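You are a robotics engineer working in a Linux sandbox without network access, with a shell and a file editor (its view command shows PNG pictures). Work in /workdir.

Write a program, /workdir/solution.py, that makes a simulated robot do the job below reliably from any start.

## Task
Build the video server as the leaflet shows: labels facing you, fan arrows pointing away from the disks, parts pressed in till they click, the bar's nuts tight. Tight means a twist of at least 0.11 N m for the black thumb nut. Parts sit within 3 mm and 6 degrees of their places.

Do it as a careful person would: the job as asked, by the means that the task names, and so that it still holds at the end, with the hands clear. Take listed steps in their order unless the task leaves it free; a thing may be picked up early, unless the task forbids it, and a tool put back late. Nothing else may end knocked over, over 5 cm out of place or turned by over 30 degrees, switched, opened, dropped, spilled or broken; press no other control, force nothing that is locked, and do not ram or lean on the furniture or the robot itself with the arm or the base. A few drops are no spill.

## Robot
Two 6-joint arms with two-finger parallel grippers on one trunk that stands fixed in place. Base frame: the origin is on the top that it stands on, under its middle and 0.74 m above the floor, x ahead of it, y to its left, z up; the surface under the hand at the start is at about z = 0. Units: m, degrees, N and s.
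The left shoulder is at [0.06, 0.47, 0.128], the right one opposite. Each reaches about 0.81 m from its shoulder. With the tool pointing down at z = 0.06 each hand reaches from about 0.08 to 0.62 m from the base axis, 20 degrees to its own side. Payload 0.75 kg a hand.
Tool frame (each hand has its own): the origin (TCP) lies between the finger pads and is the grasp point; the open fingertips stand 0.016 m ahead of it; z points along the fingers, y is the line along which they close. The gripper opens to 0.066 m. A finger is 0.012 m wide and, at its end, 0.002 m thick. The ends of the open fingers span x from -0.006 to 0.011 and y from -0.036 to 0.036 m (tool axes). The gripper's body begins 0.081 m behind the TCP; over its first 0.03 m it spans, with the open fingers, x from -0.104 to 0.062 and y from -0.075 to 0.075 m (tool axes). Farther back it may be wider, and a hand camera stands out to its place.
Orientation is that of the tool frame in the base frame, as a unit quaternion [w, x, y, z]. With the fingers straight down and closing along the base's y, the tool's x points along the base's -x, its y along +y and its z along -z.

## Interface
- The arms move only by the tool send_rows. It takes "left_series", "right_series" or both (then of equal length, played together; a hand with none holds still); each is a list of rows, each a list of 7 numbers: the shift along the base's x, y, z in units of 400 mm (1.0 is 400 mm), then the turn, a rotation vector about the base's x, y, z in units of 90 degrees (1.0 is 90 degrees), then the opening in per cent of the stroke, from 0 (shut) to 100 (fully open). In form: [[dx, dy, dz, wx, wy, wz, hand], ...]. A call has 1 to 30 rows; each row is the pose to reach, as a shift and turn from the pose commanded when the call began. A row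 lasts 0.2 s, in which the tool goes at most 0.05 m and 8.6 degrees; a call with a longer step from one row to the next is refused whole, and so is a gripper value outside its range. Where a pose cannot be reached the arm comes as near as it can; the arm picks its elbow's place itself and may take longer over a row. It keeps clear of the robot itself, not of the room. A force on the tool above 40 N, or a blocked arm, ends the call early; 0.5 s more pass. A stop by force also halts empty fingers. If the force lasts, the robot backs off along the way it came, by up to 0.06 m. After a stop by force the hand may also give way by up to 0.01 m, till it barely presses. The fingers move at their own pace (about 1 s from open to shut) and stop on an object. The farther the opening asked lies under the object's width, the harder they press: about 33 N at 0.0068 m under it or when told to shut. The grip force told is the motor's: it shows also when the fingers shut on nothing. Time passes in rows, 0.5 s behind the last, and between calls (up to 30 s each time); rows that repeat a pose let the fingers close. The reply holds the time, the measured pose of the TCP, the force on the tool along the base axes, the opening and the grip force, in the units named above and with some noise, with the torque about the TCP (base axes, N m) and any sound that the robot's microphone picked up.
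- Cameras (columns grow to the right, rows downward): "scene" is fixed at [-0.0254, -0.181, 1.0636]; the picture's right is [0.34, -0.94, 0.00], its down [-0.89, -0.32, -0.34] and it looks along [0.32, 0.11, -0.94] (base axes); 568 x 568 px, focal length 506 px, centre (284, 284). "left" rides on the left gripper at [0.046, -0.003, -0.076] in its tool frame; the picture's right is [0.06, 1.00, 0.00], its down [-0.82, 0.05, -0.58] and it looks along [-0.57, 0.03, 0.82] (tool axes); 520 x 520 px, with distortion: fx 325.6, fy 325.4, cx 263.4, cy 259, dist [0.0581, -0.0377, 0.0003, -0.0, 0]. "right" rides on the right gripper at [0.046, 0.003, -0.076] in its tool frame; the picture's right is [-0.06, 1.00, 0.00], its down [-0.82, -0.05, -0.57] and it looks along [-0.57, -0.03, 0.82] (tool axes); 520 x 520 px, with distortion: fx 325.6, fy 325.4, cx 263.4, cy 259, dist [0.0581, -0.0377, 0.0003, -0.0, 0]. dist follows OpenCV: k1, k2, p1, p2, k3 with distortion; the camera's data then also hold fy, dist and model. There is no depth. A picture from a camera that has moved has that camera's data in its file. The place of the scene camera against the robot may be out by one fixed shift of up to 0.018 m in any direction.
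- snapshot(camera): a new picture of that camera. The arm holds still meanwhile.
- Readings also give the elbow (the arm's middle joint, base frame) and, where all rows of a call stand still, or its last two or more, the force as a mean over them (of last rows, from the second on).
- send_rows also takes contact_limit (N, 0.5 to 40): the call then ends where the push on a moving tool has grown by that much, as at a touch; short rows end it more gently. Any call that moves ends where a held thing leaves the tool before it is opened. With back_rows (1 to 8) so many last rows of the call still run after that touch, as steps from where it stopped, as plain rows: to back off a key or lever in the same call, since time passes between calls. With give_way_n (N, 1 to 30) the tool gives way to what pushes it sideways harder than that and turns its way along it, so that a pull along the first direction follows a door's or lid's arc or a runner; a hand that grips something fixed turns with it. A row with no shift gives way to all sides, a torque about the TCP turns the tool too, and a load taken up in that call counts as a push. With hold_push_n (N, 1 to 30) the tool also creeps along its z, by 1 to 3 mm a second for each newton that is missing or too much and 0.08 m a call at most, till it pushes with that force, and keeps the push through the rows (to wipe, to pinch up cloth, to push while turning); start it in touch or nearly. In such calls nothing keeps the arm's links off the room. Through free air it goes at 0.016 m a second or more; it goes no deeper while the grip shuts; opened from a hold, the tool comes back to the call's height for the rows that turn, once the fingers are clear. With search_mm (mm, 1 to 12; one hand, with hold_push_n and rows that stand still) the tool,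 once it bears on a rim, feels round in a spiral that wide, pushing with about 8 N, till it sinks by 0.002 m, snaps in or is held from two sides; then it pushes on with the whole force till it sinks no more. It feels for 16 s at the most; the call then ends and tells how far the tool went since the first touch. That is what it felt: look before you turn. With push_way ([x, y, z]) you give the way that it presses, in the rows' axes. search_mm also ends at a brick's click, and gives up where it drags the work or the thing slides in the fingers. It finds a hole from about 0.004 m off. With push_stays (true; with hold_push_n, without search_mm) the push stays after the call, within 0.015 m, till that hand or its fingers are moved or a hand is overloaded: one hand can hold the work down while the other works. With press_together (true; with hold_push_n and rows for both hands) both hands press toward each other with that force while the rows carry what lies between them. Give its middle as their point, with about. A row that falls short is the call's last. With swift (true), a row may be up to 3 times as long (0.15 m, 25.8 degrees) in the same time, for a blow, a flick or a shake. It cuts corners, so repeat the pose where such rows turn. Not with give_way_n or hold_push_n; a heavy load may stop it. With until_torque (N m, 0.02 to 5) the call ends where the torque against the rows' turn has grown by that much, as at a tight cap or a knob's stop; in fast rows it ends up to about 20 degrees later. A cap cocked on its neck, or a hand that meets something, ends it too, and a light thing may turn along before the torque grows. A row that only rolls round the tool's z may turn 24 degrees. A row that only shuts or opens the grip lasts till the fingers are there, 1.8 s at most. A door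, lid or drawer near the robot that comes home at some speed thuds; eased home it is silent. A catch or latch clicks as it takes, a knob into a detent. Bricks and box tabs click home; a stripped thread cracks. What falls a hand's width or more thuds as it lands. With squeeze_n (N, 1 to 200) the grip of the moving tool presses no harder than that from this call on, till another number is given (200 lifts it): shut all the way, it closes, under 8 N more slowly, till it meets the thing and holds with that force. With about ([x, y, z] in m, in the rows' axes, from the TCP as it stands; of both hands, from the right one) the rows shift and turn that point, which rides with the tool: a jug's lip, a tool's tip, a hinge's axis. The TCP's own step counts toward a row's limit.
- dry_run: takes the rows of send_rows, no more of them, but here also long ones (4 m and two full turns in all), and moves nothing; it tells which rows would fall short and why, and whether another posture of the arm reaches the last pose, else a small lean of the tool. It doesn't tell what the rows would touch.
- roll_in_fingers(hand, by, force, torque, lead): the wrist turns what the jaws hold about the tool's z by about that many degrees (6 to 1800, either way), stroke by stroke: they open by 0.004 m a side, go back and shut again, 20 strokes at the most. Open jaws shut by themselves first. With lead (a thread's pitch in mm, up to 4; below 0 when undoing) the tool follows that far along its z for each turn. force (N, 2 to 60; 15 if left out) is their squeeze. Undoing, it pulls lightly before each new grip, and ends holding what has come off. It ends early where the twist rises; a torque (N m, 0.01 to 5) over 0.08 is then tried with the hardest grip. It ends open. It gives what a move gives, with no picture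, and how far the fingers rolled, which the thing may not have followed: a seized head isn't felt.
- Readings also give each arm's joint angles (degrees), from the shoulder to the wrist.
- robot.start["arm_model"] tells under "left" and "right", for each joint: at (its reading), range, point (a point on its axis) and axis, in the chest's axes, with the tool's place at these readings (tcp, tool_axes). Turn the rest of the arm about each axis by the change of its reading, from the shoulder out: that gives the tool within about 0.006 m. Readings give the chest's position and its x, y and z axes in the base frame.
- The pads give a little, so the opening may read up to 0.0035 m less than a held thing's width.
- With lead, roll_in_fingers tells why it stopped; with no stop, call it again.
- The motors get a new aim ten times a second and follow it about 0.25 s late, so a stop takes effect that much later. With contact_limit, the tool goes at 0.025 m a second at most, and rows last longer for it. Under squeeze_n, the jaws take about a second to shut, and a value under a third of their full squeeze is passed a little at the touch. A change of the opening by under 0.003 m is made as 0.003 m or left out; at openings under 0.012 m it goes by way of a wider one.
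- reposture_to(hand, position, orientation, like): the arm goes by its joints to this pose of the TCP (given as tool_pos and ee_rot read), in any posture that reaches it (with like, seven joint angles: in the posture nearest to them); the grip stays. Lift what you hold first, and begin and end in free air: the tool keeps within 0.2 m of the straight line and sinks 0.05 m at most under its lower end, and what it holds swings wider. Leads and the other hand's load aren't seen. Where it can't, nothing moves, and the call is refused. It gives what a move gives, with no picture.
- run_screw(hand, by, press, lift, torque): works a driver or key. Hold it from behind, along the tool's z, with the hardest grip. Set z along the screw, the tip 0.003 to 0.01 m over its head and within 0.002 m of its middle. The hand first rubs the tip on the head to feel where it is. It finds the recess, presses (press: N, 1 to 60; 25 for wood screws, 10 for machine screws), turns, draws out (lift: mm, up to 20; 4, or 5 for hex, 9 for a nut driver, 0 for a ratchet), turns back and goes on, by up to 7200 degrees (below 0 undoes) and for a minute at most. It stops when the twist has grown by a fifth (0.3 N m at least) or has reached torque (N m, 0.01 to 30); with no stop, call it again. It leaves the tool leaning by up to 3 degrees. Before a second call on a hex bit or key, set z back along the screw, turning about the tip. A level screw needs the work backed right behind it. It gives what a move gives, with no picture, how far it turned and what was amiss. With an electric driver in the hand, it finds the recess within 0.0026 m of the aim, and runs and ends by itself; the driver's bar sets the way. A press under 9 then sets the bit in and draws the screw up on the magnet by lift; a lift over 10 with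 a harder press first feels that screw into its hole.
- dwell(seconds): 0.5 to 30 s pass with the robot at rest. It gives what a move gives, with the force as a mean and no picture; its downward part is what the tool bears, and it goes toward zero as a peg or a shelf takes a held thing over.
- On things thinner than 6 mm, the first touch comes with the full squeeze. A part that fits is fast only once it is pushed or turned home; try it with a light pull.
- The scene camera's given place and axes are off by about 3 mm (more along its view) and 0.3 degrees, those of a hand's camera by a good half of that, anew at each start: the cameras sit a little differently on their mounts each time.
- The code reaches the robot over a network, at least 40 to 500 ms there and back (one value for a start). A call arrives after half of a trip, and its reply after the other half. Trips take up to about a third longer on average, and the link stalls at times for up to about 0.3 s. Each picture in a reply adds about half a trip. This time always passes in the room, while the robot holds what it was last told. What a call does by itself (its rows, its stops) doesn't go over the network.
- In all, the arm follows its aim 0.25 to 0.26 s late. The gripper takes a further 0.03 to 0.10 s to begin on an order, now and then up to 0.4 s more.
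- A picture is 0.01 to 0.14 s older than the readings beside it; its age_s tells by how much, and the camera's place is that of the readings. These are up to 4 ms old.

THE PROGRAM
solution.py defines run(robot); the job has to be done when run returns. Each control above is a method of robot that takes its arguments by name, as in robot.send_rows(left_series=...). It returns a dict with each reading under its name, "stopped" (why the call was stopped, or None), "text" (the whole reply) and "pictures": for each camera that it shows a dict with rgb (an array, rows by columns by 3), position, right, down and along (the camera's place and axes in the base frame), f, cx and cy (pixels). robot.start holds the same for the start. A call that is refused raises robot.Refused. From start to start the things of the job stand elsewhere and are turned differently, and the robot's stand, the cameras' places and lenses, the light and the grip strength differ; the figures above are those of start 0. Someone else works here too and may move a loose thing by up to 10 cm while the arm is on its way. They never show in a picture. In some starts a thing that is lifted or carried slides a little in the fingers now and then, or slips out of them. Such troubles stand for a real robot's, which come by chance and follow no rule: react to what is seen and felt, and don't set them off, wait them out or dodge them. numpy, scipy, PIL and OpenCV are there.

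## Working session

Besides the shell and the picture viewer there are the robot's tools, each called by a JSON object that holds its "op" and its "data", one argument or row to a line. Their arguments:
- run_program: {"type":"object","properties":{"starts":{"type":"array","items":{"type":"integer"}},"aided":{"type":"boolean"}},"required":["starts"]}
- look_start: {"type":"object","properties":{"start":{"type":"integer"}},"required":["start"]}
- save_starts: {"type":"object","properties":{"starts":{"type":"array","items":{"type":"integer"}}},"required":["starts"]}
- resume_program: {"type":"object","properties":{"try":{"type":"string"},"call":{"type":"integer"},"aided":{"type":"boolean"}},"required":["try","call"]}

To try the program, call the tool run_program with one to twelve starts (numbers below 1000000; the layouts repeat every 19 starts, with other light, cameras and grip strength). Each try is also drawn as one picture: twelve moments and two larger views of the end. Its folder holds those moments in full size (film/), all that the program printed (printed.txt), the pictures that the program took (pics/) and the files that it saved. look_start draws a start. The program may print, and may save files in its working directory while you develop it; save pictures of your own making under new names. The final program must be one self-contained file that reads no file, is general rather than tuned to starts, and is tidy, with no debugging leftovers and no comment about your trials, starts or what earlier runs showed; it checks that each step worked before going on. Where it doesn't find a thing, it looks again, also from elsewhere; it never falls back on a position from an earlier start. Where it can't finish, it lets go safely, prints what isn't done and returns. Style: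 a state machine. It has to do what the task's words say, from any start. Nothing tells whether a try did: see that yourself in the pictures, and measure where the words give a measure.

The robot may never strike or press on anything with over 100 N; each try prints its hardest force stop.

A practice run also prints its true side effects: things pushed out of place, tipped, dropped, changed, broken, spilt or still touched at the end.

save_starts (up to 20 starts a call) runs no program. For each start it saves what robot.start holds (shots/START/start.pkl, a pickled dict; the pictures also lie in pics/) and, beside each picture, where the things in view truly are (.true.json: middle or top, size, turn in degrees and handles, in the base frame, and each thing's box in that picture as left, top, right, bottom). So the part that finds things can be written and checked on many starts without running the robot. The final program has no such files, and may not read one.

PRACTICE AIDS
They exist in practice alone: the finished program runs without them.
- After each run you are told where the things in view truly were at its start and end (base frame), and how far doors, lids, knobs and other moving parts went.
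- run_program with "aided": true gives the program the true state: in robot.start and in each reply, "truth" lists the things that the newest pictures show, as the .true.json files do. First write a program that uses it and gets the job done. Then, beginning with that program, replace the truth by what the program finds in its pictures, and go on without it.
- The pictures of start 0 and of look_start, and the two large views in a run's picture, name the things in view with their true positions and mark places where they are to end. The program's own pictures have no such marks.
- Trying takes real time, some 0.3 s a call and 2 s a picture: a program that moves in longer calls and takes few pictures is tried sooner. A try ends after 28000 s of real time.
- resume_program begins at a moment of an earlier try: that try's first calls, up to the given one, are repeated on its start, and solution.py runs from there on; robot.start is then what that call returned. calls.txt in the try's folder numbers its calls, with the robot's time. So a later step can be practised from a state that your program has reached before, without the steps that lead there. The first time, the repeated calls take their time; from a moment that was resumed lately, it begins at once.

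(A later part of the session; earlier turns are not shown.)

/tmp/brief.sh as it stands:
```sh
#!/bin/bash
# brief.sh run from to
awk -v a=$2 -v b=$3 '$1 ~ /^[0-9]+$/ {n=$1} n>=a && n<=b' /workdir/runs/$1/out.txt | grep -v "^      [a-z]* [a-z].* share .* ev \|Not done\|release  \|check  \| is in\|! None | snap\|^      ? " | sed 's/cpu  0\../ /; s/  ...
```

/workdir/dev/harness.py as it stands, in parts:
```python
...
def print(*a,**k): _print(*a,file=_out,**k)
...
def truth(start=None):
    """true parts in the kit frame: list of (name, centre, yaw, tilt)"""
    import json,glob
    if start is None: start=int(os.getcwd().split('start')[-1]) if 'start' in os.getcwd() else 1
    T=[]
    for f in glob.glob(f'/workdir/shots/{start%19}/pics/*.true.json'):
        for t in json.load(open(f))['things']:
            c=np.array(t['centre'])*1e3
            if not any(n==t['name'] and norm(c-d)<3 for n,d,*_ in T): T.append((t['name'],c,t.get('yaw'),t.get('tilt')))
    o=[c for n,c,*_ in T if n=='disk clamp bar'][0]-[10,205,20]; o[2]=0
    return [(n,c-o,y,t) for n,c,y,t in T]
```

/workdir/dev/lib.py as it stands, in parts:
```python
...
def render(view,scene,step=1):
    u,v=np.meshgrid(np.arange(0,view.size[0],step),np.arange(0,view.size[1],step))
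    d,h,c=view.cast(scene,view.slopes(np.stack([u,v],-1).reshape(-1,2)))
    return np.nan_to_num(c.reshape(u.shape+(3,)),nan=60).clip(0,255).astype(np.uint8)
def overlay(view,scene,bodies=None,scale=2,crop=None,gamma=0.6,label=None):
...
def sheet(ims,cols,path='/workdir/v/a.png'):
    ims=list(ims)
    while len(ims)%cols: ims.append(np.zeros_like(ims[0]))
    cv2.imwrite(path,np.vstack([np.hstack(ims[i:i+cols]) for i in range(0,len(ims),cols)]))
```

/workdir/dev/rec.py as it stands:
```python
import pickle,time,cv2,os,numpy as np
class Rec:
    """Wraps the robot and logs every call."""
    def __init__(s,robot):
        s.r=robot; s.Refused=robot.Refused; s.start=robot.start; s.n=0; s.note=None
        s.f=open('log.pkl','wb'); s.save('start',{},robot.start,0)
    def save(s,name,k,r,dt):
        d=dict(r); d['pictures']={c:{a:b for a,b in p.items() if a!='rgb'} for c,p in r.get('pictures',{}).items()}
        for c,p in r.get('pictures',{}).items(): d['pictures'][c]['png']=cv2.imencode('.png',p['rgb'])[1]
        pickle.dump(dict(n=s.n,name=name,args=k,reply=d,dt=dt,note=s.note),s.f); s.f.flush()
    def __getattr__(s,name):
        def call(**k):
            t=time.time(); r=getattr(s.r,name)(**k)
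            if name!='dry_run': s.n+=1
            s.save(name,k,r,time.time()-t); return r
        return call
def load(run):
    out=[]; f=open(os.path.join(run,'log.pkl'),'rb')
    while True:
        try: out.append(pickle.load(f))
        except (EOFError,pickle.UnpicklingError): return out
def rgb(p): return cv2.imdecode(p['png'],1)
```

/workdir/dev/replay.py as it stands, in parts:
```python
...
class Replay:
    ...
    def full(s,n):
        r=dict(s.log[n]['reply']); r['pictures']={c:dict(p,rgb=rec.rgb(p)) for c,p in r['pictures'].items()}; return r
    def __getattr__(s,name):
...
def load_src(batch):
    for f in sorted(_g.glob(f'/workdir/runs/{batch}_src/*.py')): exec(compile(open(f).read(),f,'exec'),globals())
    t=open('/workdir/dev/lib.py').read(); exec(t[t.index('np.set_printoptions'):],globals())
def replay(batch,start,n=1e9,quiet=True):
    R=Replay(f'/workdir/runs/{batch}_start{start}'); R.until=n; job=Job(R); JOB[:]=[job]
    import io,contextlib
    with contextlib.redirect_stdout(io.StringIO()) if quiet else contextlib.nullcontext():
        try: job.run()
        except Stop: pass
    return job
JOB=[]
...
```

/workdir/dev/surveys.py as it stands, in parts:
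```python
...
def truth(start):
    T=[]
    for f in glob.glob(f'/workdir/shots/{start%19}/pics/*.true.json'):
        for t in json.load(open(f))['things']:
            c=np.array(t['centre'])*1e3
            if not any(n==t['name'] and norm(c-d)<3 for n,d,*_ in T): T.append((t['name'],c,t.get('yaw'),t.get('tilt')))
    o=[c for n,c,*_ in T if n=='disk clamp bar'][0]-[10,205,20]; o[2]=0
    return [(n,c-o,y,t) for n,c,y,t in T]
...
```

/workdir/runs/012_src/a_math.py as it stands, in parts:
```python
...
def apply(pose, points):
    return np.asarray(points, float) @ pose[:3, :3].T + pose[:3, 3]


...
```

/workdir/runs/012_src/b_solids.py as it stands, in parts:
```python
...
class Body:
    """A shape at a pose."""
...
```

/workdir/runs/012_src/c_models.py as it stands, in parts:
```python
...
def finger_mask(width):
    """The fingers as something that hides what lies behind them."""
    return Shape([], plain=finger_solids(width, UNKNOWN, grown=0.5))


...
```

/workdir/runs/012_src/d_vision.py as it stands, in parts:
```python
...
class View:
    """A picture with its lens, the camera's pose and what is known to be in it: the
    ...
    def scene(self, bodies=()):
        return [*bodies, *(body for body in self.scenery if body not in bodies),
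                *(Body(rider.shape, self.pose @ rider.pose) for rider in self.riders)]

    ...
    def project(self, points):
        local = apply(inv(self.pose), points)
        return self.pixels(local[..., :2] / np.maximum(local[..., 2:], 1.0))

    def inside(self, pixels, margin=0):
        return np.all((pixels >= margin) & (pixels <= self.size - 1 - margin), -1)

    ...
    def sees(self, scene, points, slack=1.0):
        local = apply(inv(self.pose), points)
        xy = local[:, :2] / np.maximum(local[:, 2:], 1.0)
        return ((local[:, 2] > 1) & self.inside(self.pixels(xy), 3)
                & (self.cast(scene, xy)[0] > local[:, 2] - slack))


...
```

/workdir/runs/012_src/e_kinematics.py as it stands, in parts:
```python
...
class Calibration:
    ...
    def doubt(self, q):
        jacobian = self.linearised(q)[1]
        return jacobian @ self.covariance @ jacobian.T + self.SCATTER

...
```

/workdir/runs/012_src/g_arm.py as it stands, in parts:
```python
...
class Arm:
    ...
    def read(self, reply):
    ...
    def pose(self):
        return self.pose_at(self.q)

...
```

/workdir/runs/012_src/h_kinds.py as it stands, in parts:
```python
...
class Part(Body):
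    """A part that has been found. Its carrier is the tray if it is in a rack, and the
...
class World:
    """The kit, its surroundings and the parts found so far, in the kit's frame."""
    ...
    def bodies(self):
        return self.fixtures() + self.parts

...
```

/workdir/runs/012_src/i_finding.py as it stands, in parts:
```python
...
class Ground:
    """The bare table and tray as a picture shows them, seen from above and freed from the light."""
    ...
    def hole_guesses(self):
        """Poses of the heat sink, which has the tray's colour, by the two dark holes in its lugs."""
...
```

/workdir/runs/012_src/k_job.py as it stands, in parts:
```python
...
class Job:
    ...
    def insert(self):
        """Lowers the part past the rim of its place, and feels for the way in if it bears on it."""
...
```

```bash
cd /workdir; /tmp/brief.sh 012_start7 50 400 140 | grep -v " search " | head -70
```

```text
 51 95.4 r insert height -0.6 miss [ 0.1 -0.3 -0. -0.1 -0. -0.1] c False F [-3.8, -8.1, -1.9]
 56 100.6 r plan push pin right w13 ->spot [-100. -180. 15.] cost 19.4 tilt 8/8 q [[28, -6, 142, -17, 39, 57], [63, 10, 119, -5, 43, -16]]
 58 106.7 r approach push pin [ -33.8 -420.1 6.4] up [ 1. -0. -0.] share 0.96
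 61 112.4 r grasp width 11.4 miss [-0.5 -0.1 -0.3 0.1 0. 0.1]
 63 118.0 r carry share 0.71 in hand [-0.9 0.1 -0.5 -0. -0.1 -0.1]
 65 121.5 r set_down height -0.4 miss [ 0.6 -0. -0. 0. -0.1 0.1] c False F [0.5, 1.4, 4.8]
 68 125.6 r plan push pin right w13 ->rack [ 135. -340. 19.] cost 13.1 tilt 53/38 q [[53, 6, 151, 137, 32, -164], [13, 45, 66, 17, 98, 38]]
 71 135.6 r approach push pin [-100.4 -180.1 14.5] up [ 1. -0. 0.] share 0.86
 74 140.4 r grasp width 11.4 miss [-0.7 0.8 1.3 0.2 -0.1 0.1]
 77 149.1 r carry share 0.84 in hand [-1.6 -0.1 6.5 -0.1 1.7 -0.2]
 77 149.1 r plan push pin right w12 ->rack [ 135. -340. 19.] cost 9.3 tilt 37/36 q [[13, 43, 65, 17, 100, 39], [37, 14, 119, -60, 34, -88]]
 80 159.0 r carry 
Trouble in carry: the push pin is not in the hand
 82 162.2 r recover 
 84 164.1 r plan push pin right w13 ->spot [-180. -140. 7.] cost 19.5 tilt 0/0 q [[27, 26, 93, -7, 61, 94], [78, 16, 112, -8, 52, -15]]
 87 173.3 r approach push pin [ 130.3 -320.7 14.5] up [ 1. -0. 0.] share 0.97
 91 180.4 r grasp width 11.4 miss [ 0.8 -0.7 0.3 -0.1 -0.2 -0.1]
 94 188.3 r carry share 0.65 in hand [-0.8 0.1 0. -0.1 1.2 -0.1]
 96 191.9 r set_down height -0.4 miss [-0.4 1.1 0. -0.2 -0.1 0.2] c False F [0.0, 3.9, 6.2]
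 99 195.9 r plan push pin right w13 ->rack [ 135. -340. 19.] cost 13.2 tilt 53/38 q [[67, 9, 149, 135, 33, -164], [13, 45, 67, 17, 98, 38]]
 102 204.6 r approach push pin [-181.9 -139.7 6.6] up [1. 0. 0.01] share 0.77
 105 209.8 r grasp width 11.7 miss [-1.6 -0.2 1.2 0.2 0.3 0.1]
 108 218.1 r carry share 0.85 in hand [-2.3 -0.2 5.7 0.4 -1.3 0.2]
 108 218.1 r plan push pin right w13 ->rack [ 135. -340. 19.] cost 9.5 tilt 37/39 q [[13, 44, 65, 16, 100, 39], [13, 45, 65, 17, 100, 38]]
 110 221.0 r carry share 0.91 in hand [-0. -0. 0. 0. -0.2 0. ]
 114 227.4 r insert height 4.0 miss [ 0.4 -0.6 0. 0.2 -0.1 -0.1] c False F [-0.8, -0.5, 10.5]
 117 231.8 r plan push pin right w13 ->seat [ -64. -126. 30.] cost 1.6 tilt 0/0 q [[24, 25, 93, -7, 62, 7], [64, 23, 94, -7, 63, -29]]
 119 235.1 r approach push pin [ 135.3 -340.3 19.2] up [0. 0. 1.] share 0.31
 121 237.7 r plan 
Trouble in plan: no grip takes the push pin to its seat
 123 241.1 r recover 
 123 241.1 r plan push pin right w13 ->rack [ 135. -340. 19.] cost 14.2 tilt 37/53 q [[7, 39, 81, 10, 93, 24], [6, 18, 126, 82, 41, -132]]
 125 244.0 r approach push pin [ 95.8 -412.3 6.3] up [ 1. -0. 0.] share 1.00
 128 249.7 r grasp width 11.4 miss [-0. -1. 1.2 -0.1 0.2 -0.5]
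 130 255.9 r carry share 0.37 in hand [-0.9 0. 0.9 -0.1 -0.1 0.1]
 133 260.9 r insert height 1.6 miss [-0. 0. 0. 0. 0.1 -0.1] c False F [2.0, 1.1, 5.4]
 136 265.0 r plan push pin right w13 ->seat [ -64. -126. 30.] cost 1.6 tilt 0/0 q [[24, 25, 93, -7, 62, 7], [64, 23, 94, -7, 63, -29]]
 138 268.8 r approach push pin [ 134.9 -340.4 19. ] up [ 0. -0. 1.] share 0.99
 142 276.1 r grasp width 11.4 miss [ 0. -0.6 -0.8 -0.3 -0.1 0. ]
 144 281.6 r carry share 0.81 in hand [-0.9 -0.1 -0.8 0. -2.5 0. ]
 148 288.3 r insert height 4.5 miss [-0.1 0.7 0. 0.2 -0.5 0.1] c False F [-2.7, -4.3, 7.6]
 149 290.6 r press height -1.5 miss [-0.1 0.3 -0. -0.3 0.2 0.2] c True F [1.6, 3.9, 8.9]
 154 297.9 r examine push pin [ 115.8 -325.1 18.5] up [-0. 0. -1.] share 0.98
 154 297.9 r plan 
Trouble in plan: no grip takes the push pin to its seat
 156 301.2 r recover 
 158 302.7 r examine push pin [ 115.7 -325.1 18.5] up [-0. -0. -1.] share 0.95
 158 302.7 r plan 
Trouble in plan: no grip takes the push pin to its seat
 160 306.0 r recover 
 162 307.4 r examine push pin [ 115.7 -325.1 18.5] up [-0. 0. -1.] share 0.86
 162 307.4 r plan 
Trouble in plan: no grip takes the push pin to its seat
 164 310.9 r recover 
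 166 312.3 r examine push pin [ 115.7 -325.1 18.5] up [-0. 0. -1.] share 0.97
 166 312.3 r plan 
Trouble in plan: no grip takes the push pin to its seat
 168 315.7 r recover 
 170 317.1 r examine push pin [ 115.8 -325.2 18.5] up [-0. 0. -1.] share 0.90
 170 317.1 r plan 
Trouble in plan: no grip takes the push pin to its seat
 172 320.4 r recover 
 174 321.8 r examine push pin [ 115.8 -325.2 18.5] up [-0. 0. -1.] share 0.94
 174 321.8 r plan 
Trouble in plan: no grip takes the push pin to its seat
 176 325.2 r recover 
 178 326.6 r examine push pin [ 115.7 -325.1 18.5] up [-0. 0. -1.] share 0.95
 178 326.6 r plan 
Trouble in plan: no grip takes the push pin to its seat
 180 329.9 r recover 
```

```bash
cd /workdir; cat > /tmp/t1.py <<'E'
exec(open('/workdir/dev/replay.py').read()); load_src('012')
import pickle
CASES=[]
_fl=Arm.find_load
def fl(self,view):
    p=self.load; j=JOB[0]
    CASES.append(dict(start=S,n=j.robot.n,kind=p.kind.name,in_hand=p.in_hand.copy(),tool=self.pose.copy(),pose=view.pose.copy(),width=self.width,mount=self.mount.copy(),q=view.q.copy(),
        pic={k:v for k,v in j.robot.log[j.robot.n]['reply']['pictures'][self.side].items()},chassis=j.world.chassis.pose.copy(),tray=j.world.tray.pose.copy(),leaflet=j.world.leaflet.pose.copy(),
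        parts=[(o.kind.name,o.pose.copy()) for o in j.world.parts if o is not p],role=j.transfer.role,side=self.side,doubt=self.calibration.doubt(view.q),ev=p.evidence.copy()))
    return _fl(self,view)
Arm.find_load=fl
for S in map(int,sys.argv[1:]):
    t=time.time(); job=replay('012',S); print(S,job.robot.n,len(job.robot.log),len(CASES),time.time()-t)
pickle.dump(CASES,open('/tmp/cases_%s.pkl'%sys.argv[1],'wb'))
E
(python /tmp/t1.py 1 2 7 & python /tmp/t1.py 3 4; wait) 2>&1 | tail
```

```text
3 686 687 34 38.82803559303284
4 373 374 64 46.69461512565613
1 558 559 25 37.77813148498535
2 255 256 34 45.46391797065735
7 196 197 43 15.057807207107544
```

```bash
cd /workdir; cat > dev/cases.py <<'E'
import sys,pickle,time; sys.path.insert(0,'/workdir/dev'); import rec
exec(open('/workdir/dev/lib.py').read())
KINDS={k.name:k for k,_ in STEPS}
CASES=[c for f in sorted(_g.glob('/tmp/cases_*.pkl')) for c in pickle.load(open(f,'rb'))]
def case(s,n): return next(c for c in CASES if (c['start'],c['n'])==(s,n))
def build(c):
    w=World(); w.chassis.pose,w.tray.pose,w.leaflet.pose=c['chassis'],c['tray'],c['leaflet']; w.parts=[Part(KINDS[n],P) for n,P in c['parts']]
    p=Part(KINDS[c['kind']],c['tool']@c['in_hand']); p.in_hand=c['in_hand']; w.parts.append(p)
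    v=View(dict(c['pic'],rgb=rec.rgb(c['pic'])),c['pose'],w.bodies(),[Body(finger_mask(round(c['width'])),inv(c['mount']))]); v.q=c['q']
    return w,p,v
E
cat > /tmp/t2.py <<'E'
exec(open('/workdir/dev/cases.py').read())
ims=[]
for s,n in ((4,228),(1,179)):
    c=case(s,n); w,p,v=build(c)
    a=np.ascontiguousarray((255*(cv2.resize(v.rgb,None,fx=2,fy=2,interpolation=cv2.INTER_CUBIC)/255.)**.6).astype(np.uint8)[::-1,::-1,::-1])
    b=overlay(v,v.scene([p]),[p])
    r=cv2.resize(render(v,v.scene([p])),None,fx=2,fy=2)[::-1,::-1,::-1]; r=(255*(r/255.)**.6).astype(np.uint8)
    x=int(1040-2*v.project(apply(c['tool'],TIP))[0])
    ims+=[i[250:1040,x-110:x+110] for i in (a,b,r)]
sheet(ims,6)
E
python /tmp/t2.py
```

```text
(no output)
```

View /workdir/v/a.png

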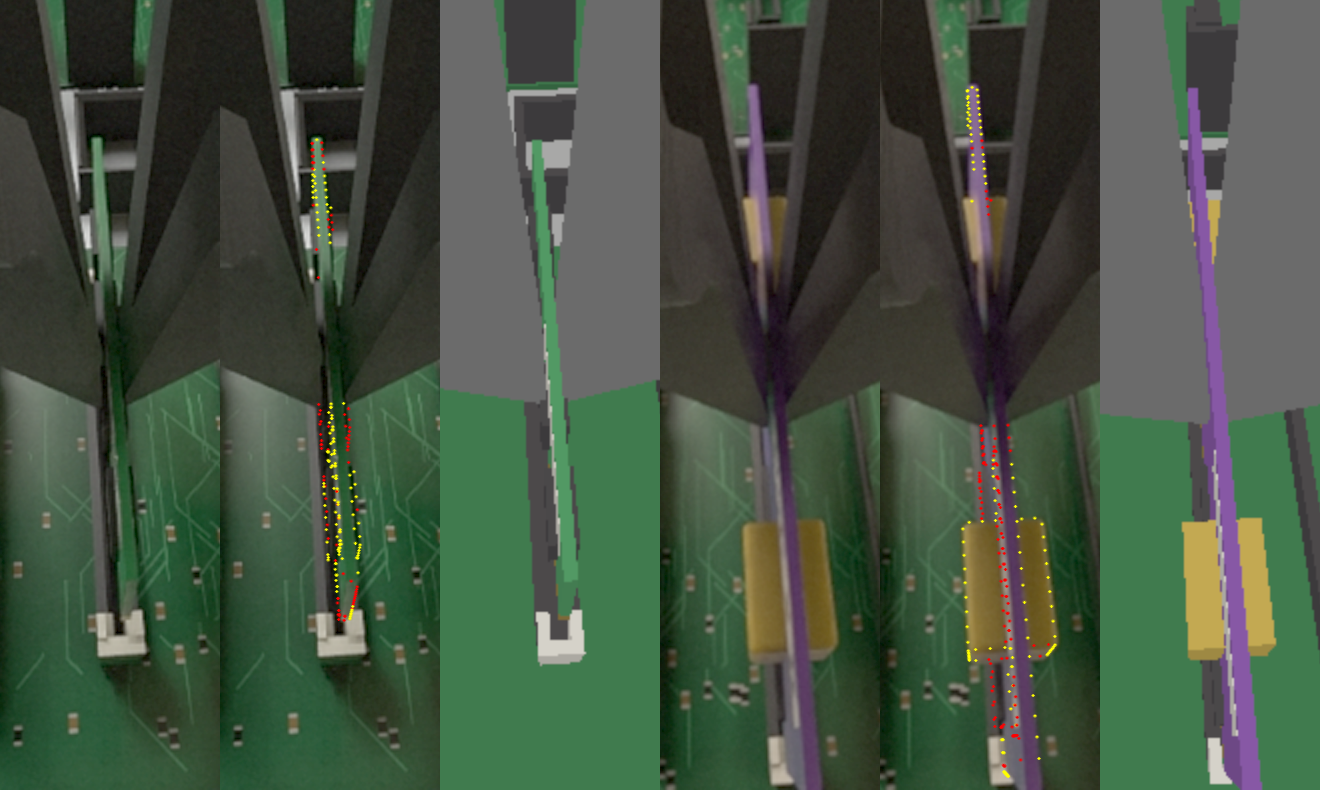

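```bash
cd /workdir; cat > /tmp/t2.py <<'E'
exec(open('/workdir/dev/cases.py').read())
ims=[]
for s,n in ((1,300),(1,317)):
    c=case(s,n); w,p,v=build(c)
    if n==317:
        M=case(1,300)['chassis']@inv(w.chassis.pose); w.chassis.pose=M@w.chassis.pose
        for o in w.parts:
            if o is not p and o.pose[2,3]>25 and abs(o.pose[1,3])<150: o.pose=M@o.pose
    ims+=[cv2.resize(overlay(v,v.scene([p]),w.kit),(750,750),interpolation=cv2.INTER_AREA)]
sheet(ims,2)
E
python /tmp/t2.py
```

```text
(no output)
```

View /workdir/v/a.png

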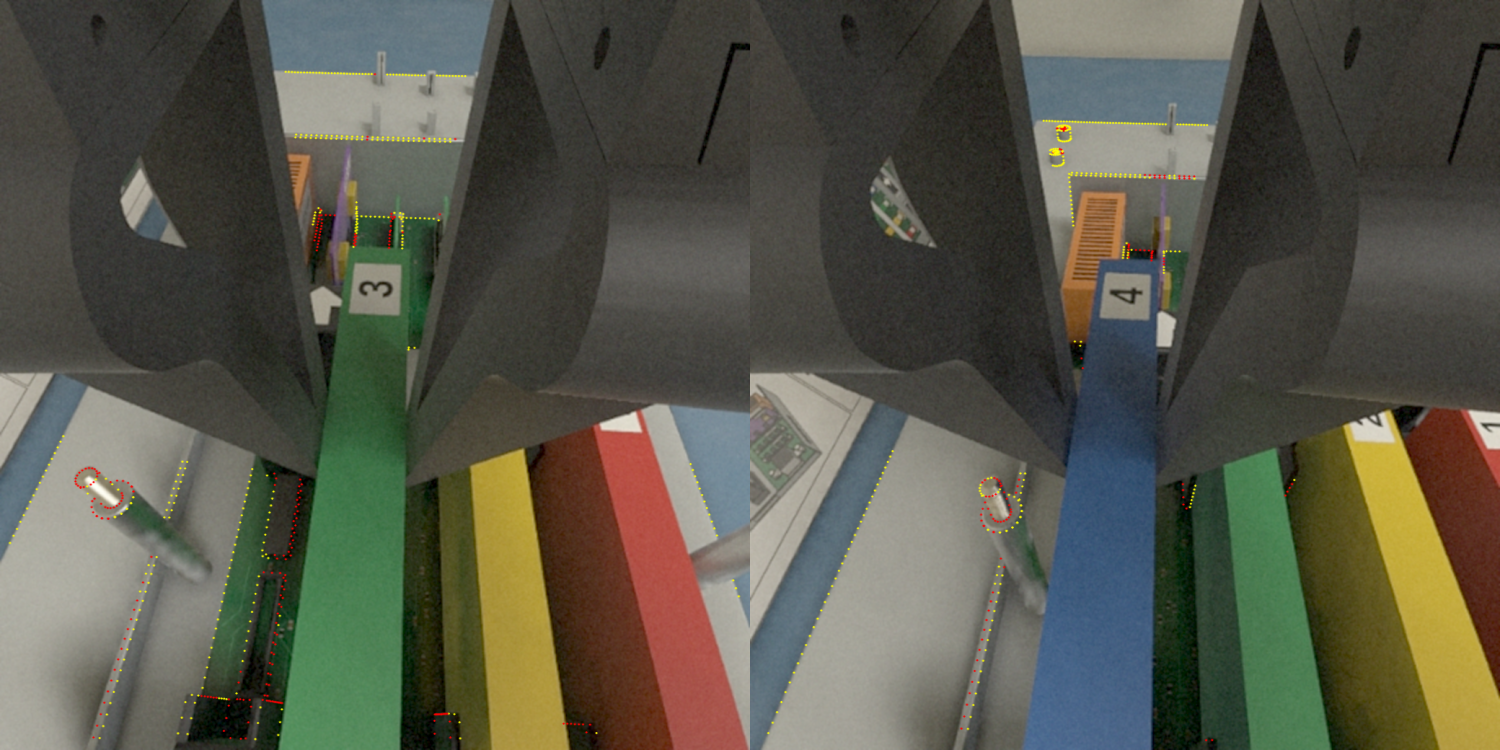

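```bash
cd /workdir; /tmp/brief.sh 012_start1 368 500 150 | grep -v " search " | uniq -c | head -40; echo; /tmp/brief.sh 012_start3 540 700 150 | uniq -c | head -40; python - <<'E'
import sys; sys.path.insert(0,'/workdir/dev'); import rec,numpy as np
L=rec.load('/workdir/runs/012_start1')
for e in L[446:488]:
    r=e['reply']; 
    if e['name']=='snapshot': continue
    s='left'; print(e['n'],e['name'][:4],[k for k in e['args'] if 'series' not in k and k not in('hand','position','orientation')],len(e['args'].get('left_series',[])),'w%.1f'%(r[s+'_width']*1e3),(np.array(r[s+'_tool_pos'])*1e3).round(1),r[s+'_ft_force'],r[s+'_joint angles'][-1],(r['stopped'] or '')[:30])
E
```

```text
      1  369 664.6 l plan thumb nut left w20 ->seat [-84. 85. 105.] cost 0.1 tilt 0/0 q [[38, -8, 141, -1, 46, 21], [65, 20, 84, -1, 76, 155]]
      1  371 667.8 l approach thumb nut [-86.3 347.4 14.2] up [-0. 0. 1.] share 0.95
      1  374 672.5 l grasp width 18.9 miss [-0.1 0.2 0.4 -0.1 0.1 -0.2]
      1  376 678.3 l carry share 0.84 in hand [-0.3 0. -0.4 -0.2 -0.5 -0. ]
      1  378 681.4 l insert height 5.8 miss [-0.1 -0.4 -0. -0.3 -0.2 -0.2] c False F [2.8, -5.4, 11.2]
      1  !  16 (left hand): the torque grew by the amount asked None | []
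      1  !  4 (left hand): the torque grew by the amount asked None | []
      1  !  6 (left hand): the torque grew by the amount asked None | []
      1  431 773.3 l screw 
      1  436 777.9 l plan thumb nut left w20 ->seat [ 84. 84. 105.] cost 0.7 tilt 0/5 q [[24, 30, 86, -1, 64, 7], [49, 36, 58, -1, 81, 154]]
      1  438 781.9 l approach thumb nut [160.9 304.2 14.3] up [-0. -0. 1.] share 0.92
      1  441 786.5 l grasp width 18.7 miss [ 0. 0.2 0.7 -0.2 0.1 -0.3]
      1  moved chassis [ 0.4 -0.5 0.1 -0. 0. 0.7]
      1  443 792.8 l carry share 0.72 in hand [-0.2 -0. -0.2 -0. 2.1 0. ]
      1  445 795.8 l insert height 5.1 miss [ 0.2 0.5 -0. -0. -0.2 -0. ] c False F [8.0, -8.7, 13.9]
      1  moved chassis [ 2.2 3. 0.1 -0. 0. 0.9]
      1  481 864.8 l screw 
      1 Trouble in screw: the nut is not on its stud
      1  483 867.1 l recover 
      1  485 868.7 l examine thumb nut [ 84.5 89.2 105.4] up [-0. 0. 1.] share 0.27

      1  541 969.5 l approach thumb nut [130.6 176.8 14.3] up [-0. 0. 1.] share 0.86
      1  545 975.0 l grasp width 18.0 miss [ 0.9 0.7 0.5 -0.1 -0.2 0.1]
      1  547 980.0 l carry share 0.57 in hand [-1.2 0. 0. -0.2 -0.8 -0. ]
      1  552 986.3 l insert height 5.0 miss [-0.1 -0.8 -0. -0.1 -0.1 -0. ] c False F [-3.5, 4.3, 4.8]
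      1  !  10 (left hand): the torque grew by the amount asked None | []
      2  !  5 (left hand): the torque grew by the amount asked None | []
      1  616 1088.7 l screw 
      1  621 1093.8 l plan thumb nut left w20 ->seat [ 84. 84. 105.] cost 0.1 tilt 0/0 q [[73, -23, 157, 0, 47, 1], [45, 32, 65, 0, 84, 150]]
      1  623 1096.6 l approach thumb nut [-230.4 290.3 6.3] up [-0. -0. 1.] share 0.96
      1  626 1101.1 l grasp width 18.7 miss [ 0.1 0.4 1.6 -0. -0. -0.2]
      1  629 1108.6 l carry share 0.88 in hand [-0.6 0.1 1. -0.1 0.2 -0. ]
      1  633 1113.7 l insert height 5.3 miss [ 0.1 0.3 0. -0.1 -0.2 0.1] c False F [9.0, -7.4, 13.2]
      1  !  16 (left hand): the torque grew by the amount asked None | []
      2  !  4 (left hand): the torque grew by the amount asked None | []
      1  680 1194.2 l screw 
      1  686 1202.4 l finish 
      1 END left 0 setbacks 3 cpu 46 rss 374
446 send ['until_torque'] 16 w18.1 [419.   64.  120.7] [-11.2, 13.1, -0.3] -157.3 
447 send [] 1 w29.1 [419.4  63.6 120.7] [6.2, -6.4, 2.2] -157.4 
448 send ['until_torque'] 16 w29.1 [418.9  65.6 115.4] [-5.5, 6.4, -1.6] 157.4 
450 send [] 1 w29.1 [418.3  64.5 122.5] [1.7, -1.8, -7.0] 158.0 
451 send [] 3 w29.1 [418.2  64.1 120.3] [13.3, -15.6, 3.3] 157.8 
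452 send [] 1 w18.7 [418.5  64.  120.3] [14.4, -16.3, 2.6] 157.8 
453 send ['until_torque'] 16 w18.1 [418.9  64.  120.5] [7.4, -6.8, -0.1] -158.0 
454 send [] 1 w29.1 [419.2  63.7 120.4] [5.9, -6.5, 2.0] -158.0 
455 send ['until_torque'] 16 w29.1 [417.3  64.2 120.6] [11.1, -11.3, 1.9] 157.5 
457 send [] 1 w29.1 [418.1  64.2 123.4] [-12.7, 14.7, -5.0] 158.0 
458 send [] 3 w29.1 [417.9  64.  118.6] [1.9, -1.9, 4.5] 158.0 
459 send [] 1 w18.7 [418.4  64.2 118.2] [3.9, -3.0, 6.5] 158.0 
460 send ['until_torque'] 16 w18.1 [418.8  64.1 116.5] [3.8, -1.9, 5.4] -158.1 
461 send [] 1 w29.1 [419.1  63.7 116.5] [5.9, -6.9, 2.6] -158.1 
462 send ['until_torque'] 16 w27.8 [428.5  83.  112.3] [-8.0, 16.3, 3.6] 155.8 
464 send [] 3 w27.7 [418.8  65.4 121.9] [2.7, -2.7, -4.1] 157.9 
465 send [] 3 w27.7 [418.2  66.5 119. ] [-2.5, 2.8, -4.7] 158.1 
466 send [] 1 w18.3 [421.6  68.6 119.5] [10.1, -10.7, 0.2] 158.0 
467 send ['until_torque'] 16 w18.1 [413.   71.5 119.4] [-2.0, 2.2, 6.5] -157.4 
468 send [] 1 w29.1 [416.6  66.2 120. ] [-1.6, 3.4, -3.4] -158.0 
469 send ['until_torque'] 16 w29.1 [416.4  63.8 124.4] [-2.6, 1.9, -2.8] 157.6 
471 send [] 1 w29.1 [418.5  68.4 122.1] [14.4, -16.6, 1.7] 157.6 
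472 send [] 3 w29.1 [418.5  68.3 117.9] [3.0, -2.2, 5.0] 157.6 
473 send [] 1 w19.0 [419.3  69.2 116.2] [-7.4, 9.6, -0.5] 157.6 
474 send ['until_torque'] 16 w18.9 [419.   68.7 115.3] [9.2, -10.3, 7.2] -157.7 
475 send [] 1 w28.9 [419.3  68.4 115.3] [6.3, -6.9, 3.1] -157.7 
476 send ['until_torque'] 16 w28.9 [426.3  81.4 113.4] [-5.4, 11.1, 2.2] 156.5 
478 send [] 2 w29.0 [421.3  71.7 120.5] [1.6, 1.4, -7.0] 157.6 
479 send [] 3 w29.0 [421.6  71.4 119.7] [14.7, -16.2, 3.3] 157.8 
480 send [] 1 w0.0 [418.3  68.4 119.9] [10.1, -11.2, 2.0] 157.8 
481 send [] 1 w28.1 [408.2  61.6 119.6] [2.7, -7.8, 6.1] 158.4 
482 send [] 2 w28.8 [407.8  61.4 119.6] [1.7, -1.7, 0.0] 158.3 
483 send [] 3 w29.0 [407.4  60.5 134.3] [1.1, -0.4, -6.8] 158.3 
484 send [] 5 w66.0 [402.6  65.6 197.6] [10.5, -13.7, 4.0] 160.4 
486 send [] 14 w66.0 [466.2 107.2  95.6] [-1.4, 0.6, 2.9] 117.3 
```

```bash
cd /workdir; /tmp/brief.sh 012_start0 40 70 100 | head -14; cat > /tmp/t3.py <<'E'
exec(open('/workdir/dev/replay.py').read()); load_src('012')
job=replay('012',0,64); w=job.world
ims=[]; P=np.array([63,-239,15.])
for v in job.finder.views:
    px=v.project(P)
    if not v.inside(px,10): continue
    g=Ground(v,w); G=list(g.hole_guesses())
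    print(px.round(),round(norm(v.pose[:3,3]-P)),len(G),[(round(s,2),p[0][:3,3].round()) for s,_,p in sorted(G,key=lambda g:-g[0])[:4]])
    ims.append(overlay(v,v.scene(),w.kit,scale=1.5,crop=(P,110)))
sheet(ims[:8],4)
E
python /tmp/t3.py
```

```text
 41 72.9 r approach heat sink [ 130.5 -205. 21.9] up [-0.01 -0. 1. ] share 0.01
 43 75.3 r search missing {'heat sink': 1} at [ 130.46 -205.04]
 45 77.8 r search missing {'heat sink': 1} at [ 120. -302.]
 47 80.8 r search missing {'heat sink': 1} at [ 8. -182.]
 49 83.9 r search missing {'heat sink': 1} at [ 206. -272.]
 52 90.6 l search missing {'heat sink': 1} at [-96. 518.]
 55 96.1 r search missing {'heat sink': 1} at [ 34. -278.]
 58 102.4 l search missing {'heat sink': 1} at [326. 518.]
 61 108.8 r search missing {'heat sink': 1} at [-214. -294.]
 63 112.4 r search missing {'heat sink': 1} at [-142. 56.]
 66 119.3 l search missing {'heat sink': 1} at [-136. 336.]
 69 125.6 r search missing {'heat sink': 1} at [ 176. -116.]
[405.  89.] 192 0 []
[361. 268.] 202 0 []
[149.  32.] 201 0 []
[332. 213.] 192 0 []
```

View /workdir/v/a.png

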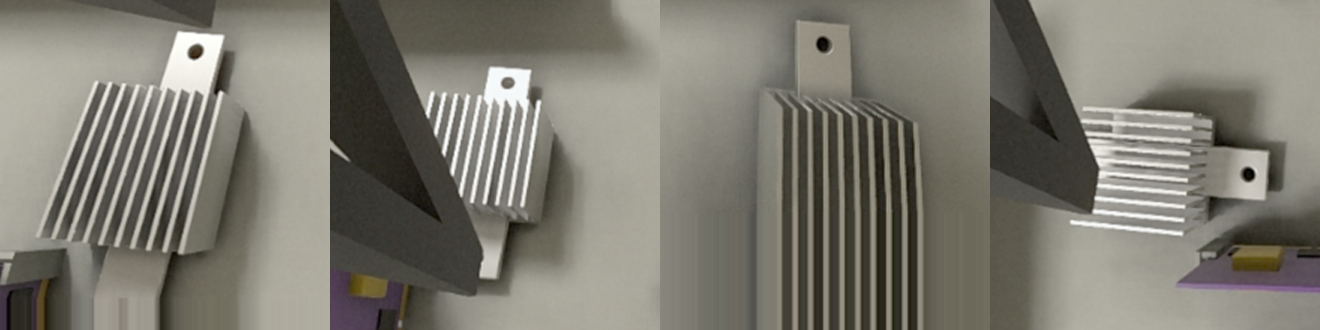

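```bash
cd /workdir; cat dev/find_test.py dev/surveys.py; ls runs | tr '\n' ' '; ls /tmp/*.pkl | tr '\n' ' '; /tmp/brief.sh 012_start4 38 200 110 | grep " search \|survey" | cut -c1-100 | awk 'NR<12 || NR%6==0'; sed -n 1,22p runs/012_start4/out.txt | cut -c1-110
```

```text
import sys,time
exec(open('/workdir/dev/surveys.py').read())
NAMES={'black thumb nut':'thumb nut'}
def load_world(s):
    w=World(); V,d=views_of(s,[]); w.stand.pose=d['right']['base']; w.unsurveyed=[]
    for v,r in zip(V,[r for side in d for r in d[side]['views']]):
        v.scenery=w.bodies(); v.pose=r['cam']; e=v.pose
        f=align([v],[w.chassis,w.tray],e[:3,3],spread(.5,.5,.5,.12,.12,.12),move_views=True)
        if f.share<.35 or f.count<25: v.pose=e
    return w,V,d
def report(s,w):
    T=[(NAMES.get(n,n.replace(' drive','')),c,y,t) for n,c,y,t in truth(s)]; out=[]
    for p in w.parts:
        m=[(norm(c-p.pose[:3,3]),c,y,t) for n,c,y,t in T if n==p.kind.name]; dd=min(m,key=lambda x:x[0]) if m else (99,0,0,0)
        out.append('%s%s %.2f%s%s'%('**' if dd[0]>2.5 else '',p.kind.name.split()[0 if 'disk' in p.kind.name or 'mod' in p.kind.name else -1],p.share,' e%.1f'%dd[0]+(str(p.pose[:3,3].round()) if dd[0]>2.5 else '') if dd[0]>1.5 else '','' if len(p.kind.twins)==1 else ' [%s%.0f]'%('' if len(p.likely_poses())==1 else '?',p.evidence[0]-p.evidence[1:].max())))
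    return ', '.join(out)
if __name__=='__main__':
  for s in [int(a) for a in sys.argv[1:]] or sorted(RUNS):
    w,V,d=load_world(s); t=time.process_time(); find_leaflet(w,V); t1=time.process_time()-t; F=Finder(w); F.search(V); print('leaflet %.1fs'%t1,step_between(LEAFLET_PLACE,w.leaflet.pose)); cv2.imwrite('/tmp/relief%d.png'%s,np.dstack([w.relief().heights*3]*2+[np.where(w.clutter.heights>0,255,w.relief().heights*3)]).astype(np.uint8)[::-2,::-2]); pickle.dump(w.leaflet.pose,open('/tmp/leaflet%d.pkl'%s,'wb')); print('  leads',[(l.kind.name,'%.2f'%l.promise,l.point.round().tolist()) for l in sorted(F.leads,key=lambda l:-l.promise) if l.kind in F.missing()][:3])
    print(s,'cpu %.1f'%(time.process_time()-t),report(s,w),'MISSING',[k.name for k in F.missing().elements()])
    pickle.dump([(p.kind.name,p.pose,p.carrier is not None) for p in w.parts],open('/tmp/found%d.pkl'%s,'wb'))
import pickle,glob,json
exec(open('/workdir/dev/lib.py').read())
def truth(start):
    T=[]
    for f in glob.glob(f'/workdir/shots/{start%19}/pics/*.true.json'):
        for t in json.load(open(f))['things']:
            c=np.array(t['centre'])*1e3
            if not any(n==t['name'] and norm(c-d)<3 for n,d,*_ in T): T.append((t['name'],c,t.get('yaw'),t.get('tilt')))
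    o=[c for n,c,*_ in T if n=='disk clamp bar'][0]-[10,205,20]; o[2]=0
    return [(n,c-o,y,t) for n,c,y,t in T]
RUNS={int(p.split('start')[1].split('/')[0]):p for p in sorted(glob.glob('/workdir/runs/00[79]_start*/survey.pkl'))}
def views_of(start,scenery):
    d=pickle.load(open(RUNS[start],'rb')); V=[]
    for side in d:
        for v in d[side]['views']:
            p=dict(rgb=cv2.imdecode(v['png'],1),f=v['f'][0],fy=v['f'][1],cx=v['c'][0],cy=v['c'][1],dist=v['lens'])
            V.append(View(p,v['pose'],scenery,[Body(finger_mask(66),inv(d[side]['mount']))])); V[-1].side=side
    return V,d
002_start1 003_start1 004_start1 004_start12 005_start1 005_start12 006_start1 006_start12 006_start2 006_start3 006_start4 006_start5 007_start0 007_start12 007_start2 007_start3 007_start7 007_start9 008_start0 008_start12 009_start1 009_start10 009_start4 009_start5 009_start6 009_start8 010_start1 010_start12 011_start1 011_start12 011_start9 012_src 012_start0 012_start1 012_start2 012_start3 012_start4 012_start7 /tmp/R.pkl /tmp/S.pkl /tmp/cases_1.pkl /tmp/cases_3.pkl /tmp/found0.pkl /tmp/found1.pkl /tmp/found10.pkl /tmp/found12.pkl /tmp/found2.pkl /tmp/found3.pkl /tmp/found4.pkl /tmp/found5.pkl /tmp/found6.pkl /tmp/found7.pkl /tmp/found8.pkl /tmp/found9.pkl /tmp/leaflet0.pkl /tmp/leaflet1.pkl /tmp/leaflet10.pkl /tmp/leaflet12.pkl /tmp/leaflet2.pkl /tmp/leaflet3.pkl /tmp/leaflet4.pkl /tmp/leaflet5.pkl /tmp/leaflet6.pkl /tmp/leaflet7.pkl /tmp/leaflet8.pkl /tmp/leaflet9.pkl  38 51.2 cpu 17.7 l survey missing {'push pin': 1, 'case fan': 1}
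 41 72.6 cpu 1.9 r search missing {'push pin': 1, 'case fan': 1} at [ -48.11 -164.12]
 43 76.8 r search missing {'push pin': 1, 'case fan': 1} at [-112.67 -362.37]
 46 83.2 l search missing {'push pin': 1, 'case fan': 1} at [312. 444.]
 48 86.0 l search missing {'push pin': 1, 'case fan': 1} at [ 61.53 372.09]
 51 92.7 r search missing {'push pin': 1, 'case fan': 1} at [ 322. -492.]
 54 99.7 l search missing {'push pin': 1, 'case fan': 1} at [-272. 88.]
 57 106.7 r search missing {'push pin': 1, 'case fan': 1} at [-264. -300.]
 60 112.2 cpu 1.0 l search missing {'push pin': 1, 'case fan': 1} at [-116. 390.]
 117 209.0 r search missing {'push pin': 1, 'case fan': 1} at [-270. -120.]
 120 216.0 l search missing {'push pin': 1, 'case fan': 1} at [-256. 254.]
 122 219.5 l search missing {'push pin': 1, 'case fan': 1} at [-128.38 73.75]
 138 252.5 cpu 1.1 l search missing {'push pin': 1, 'case fan': 1} at [246. 376.]
 154 286.5 l search missing {'push pin': 1, 'case fan': 1} at [174. 518.]
 169 319.2 cpu 1.0 r search missing {'case fan': 1} at [ -78. -304.]
 184 355.3 l search missing {'case fan': 1} at [ 82. 364.]
  38   51.2 cpu 17.7 l survey   missing {'push pin': 1, 'case fan': 1}
      memory module [ -12.3 -305.6   22.7] up [ 0.02 -0.    1.  ] share 0.86 ev [16.  0.]
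      memory module [ -54.7 -305.2   23.2] up [ 0.02 -0.    1.  ] share 0.85 ev [0. 0.]
      camera power card [  32.1 -310.4   34.5] up [ 0.01 -0.    1.  ] share 0.66 ev [11.  0.]
      red disk [ -5.1 304.6  47.2] up [ 0. -0.  1.] share 0.61 ev [101. -83.]
      yellow disk [ 84.6 304.9  47. ] up [-0.01  0.01  1.  ] share 0.68 ev [ 29. -23.]
      green disk [-50.  304.9  46.9] up [0.01 0.   1.  ] share 0.72 ev [ 43. -62.]
      blue disk [ 40.1 304.6  46.7] up [0.01 0.   1.  ] share 0.42 ev [ 26. -14.]
      disk clamp bar [  9.9 204.9  20.2] up [ 0. -0.  1.] share 0.82 ev [0.]
      power module [ -93.  -449.7   12.9] up [ 1.   -0.01  0.  ] share 0.84 ev [ 90. -13.   0. -75.]
      heat sink [ 130.1 -204.8   22.5] up [-0.01 -0.    1.  ] share 0.73 ev [0.]
      case fan [ 199.6 -255.1   16.4] up [ 0.11 -0.99 -0.05] share 0.68 ev [101.  72.   5. 101.   0.   0. -88.
      thumb nut [132.9  59.3  14.3] up [ 0. -0.  1.] share 0.80 ev [0.]
      thumb nut [250.3 270.7   6.2] up [ 0. -0.  1.] share 0.75 ev [0.]
      push pin [  91.6 -363.7   14.5] up [ 1.  0. -0.] share 0.80 ev [0.]
  41   72.6 cpu  1.9 r search   missing {'push pin': 1, 'case fan': 1} at [ -48.11 -164.12]
  43   76.8 cpu  0.6 r search   missing {'push pin': 1, 'case fan': 1} at [-112.67 -362.37]
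  46   83.2 cpu  0.4 l search   missing {'push pin': 1, 'case fan': 1} at [312. 444.]
  48   86.0 cpu  0.7 l search   missing {'push pin': 1, 'case fan': 1} at [ 61.53 372.09]
  51   92.7 cpu  0.3 r search   missing {'push pin': 1, 'case fan': 1} at [ 322. -492.]
  54   99.7 cpu  0.7 l search   missing {'push pin': 1, 'case fan': 1} at [-272.   88.]
  57  106.7 cpu  0.4 r search   missing {'push pin': 1, 'case fan': 1} at [-264. -300.]
```

```bash
cd /workdir; cat > /tmp/t4.py <<'E'
exec(open('/workdir/dev/replay.py').read()); load_src('012')
exec(open('/workdir/dev/surveys.py').read().split("def truth")[1].split("RUNS=")[0].join(["import json,glob\ndef truth",""]))
def mosaic(views,w,pitch=1.25):
    G=np.stack(np.meshgrid(np.arange(420,-330,-pitch),np.arange(520,-640,-pitch),[8.],indexing='ij'),-1)[:,:,0]
    best=np.full(G.shape[:2],1e9); im=np.zeros(G.shape,np.uint8)
    for v in views:
        px=v.project(G); d=norm(G-v.pose[:3,3],axis=2); ok=v.inside(px,2)&(d<best)&((G-v.pose[:3,3])@v.pose[:3,2]>0)
        ok[ok]=v.sees(v.scene()[-1:],G[ok])
        c=cv2.remap(v.rgb,px.astype(np.float32),None,cv2.INTER_LINEAR); im[ok]=c[ok]; best[ok]=d[ok]
    im=np.ascontiguousarray((255*(im/255.)**.6).astype(np.uint8)[...,::-1])
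    at=lambda p:(int((520-p[1])/pitch),int((420-p[0])/pitch))
    for p in w.parts: cv2.circle(im,at(p.pose[:3,3]),5,(0,255,0),1)
    for v in views: cv2.drawMarker(im,at(v.pose[:3,3]),(255,0,255),0,8)
    return im,at
ims=[]
for s in (4,3):
    job=replay('012',s,38); im,at=mosaic(job.survey_views,job.world)
    for n,c,y,t in truth(s):
        if not any(norm(p.pose[:3,3]-c)<8 for p in job.world.parts) and ('fan' in n or 'pin' in n): print(s,n,c.round(),y,t); cv2.circle(im,at(c),14,(0,0,255),1)
    ims.append(im)
sheet(ims,1)
E
python /tmp/t4.py; grep -n "search.*missing {}\|case fan.*share" runs/012_start3/out.txt | head -5 | cut -c1-150
```

```text
4 push pin [-113. -355.   15.] -25.0 90
4 case fan [  35. -205.   38.] -90.0 0
3 case fan [  35. -205.   38.] -90.0 0
11:      case fan [ 285.8 -280.6   12.1] up [ 0. -1. -0.] share 0.71 ev [159.  75.  75.  75.  46.   0.   0.   0.]
54: 126  221.0 cpu  0.7 r search   missing {} at [  40. -256.]
174: 344  593.7 cpu  0.3 r approach case fan [  35.3 -204.3   37.6] up [-0.   -0.01  1.  ] share 0.64 ev [114.  53.  53.  53. -10.   0.   0.   0.]
184: 359  618.2 cpu  0.2 r approach case fan [ 285.2 -279.8   12.3] up [ 0.01 -1.    0.  ] share 0.64 ev [174.  90.  90.  67.  46. -20.   0.   0.]
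190: 371  637.8 cpu  0.2 r approach case fan [ 100.9 -439.8   29.7] up [-1.    0.01 -0.  ] share 0.87 ev [174.  90.  90.   6.  46. -75.   0.   0.]
```

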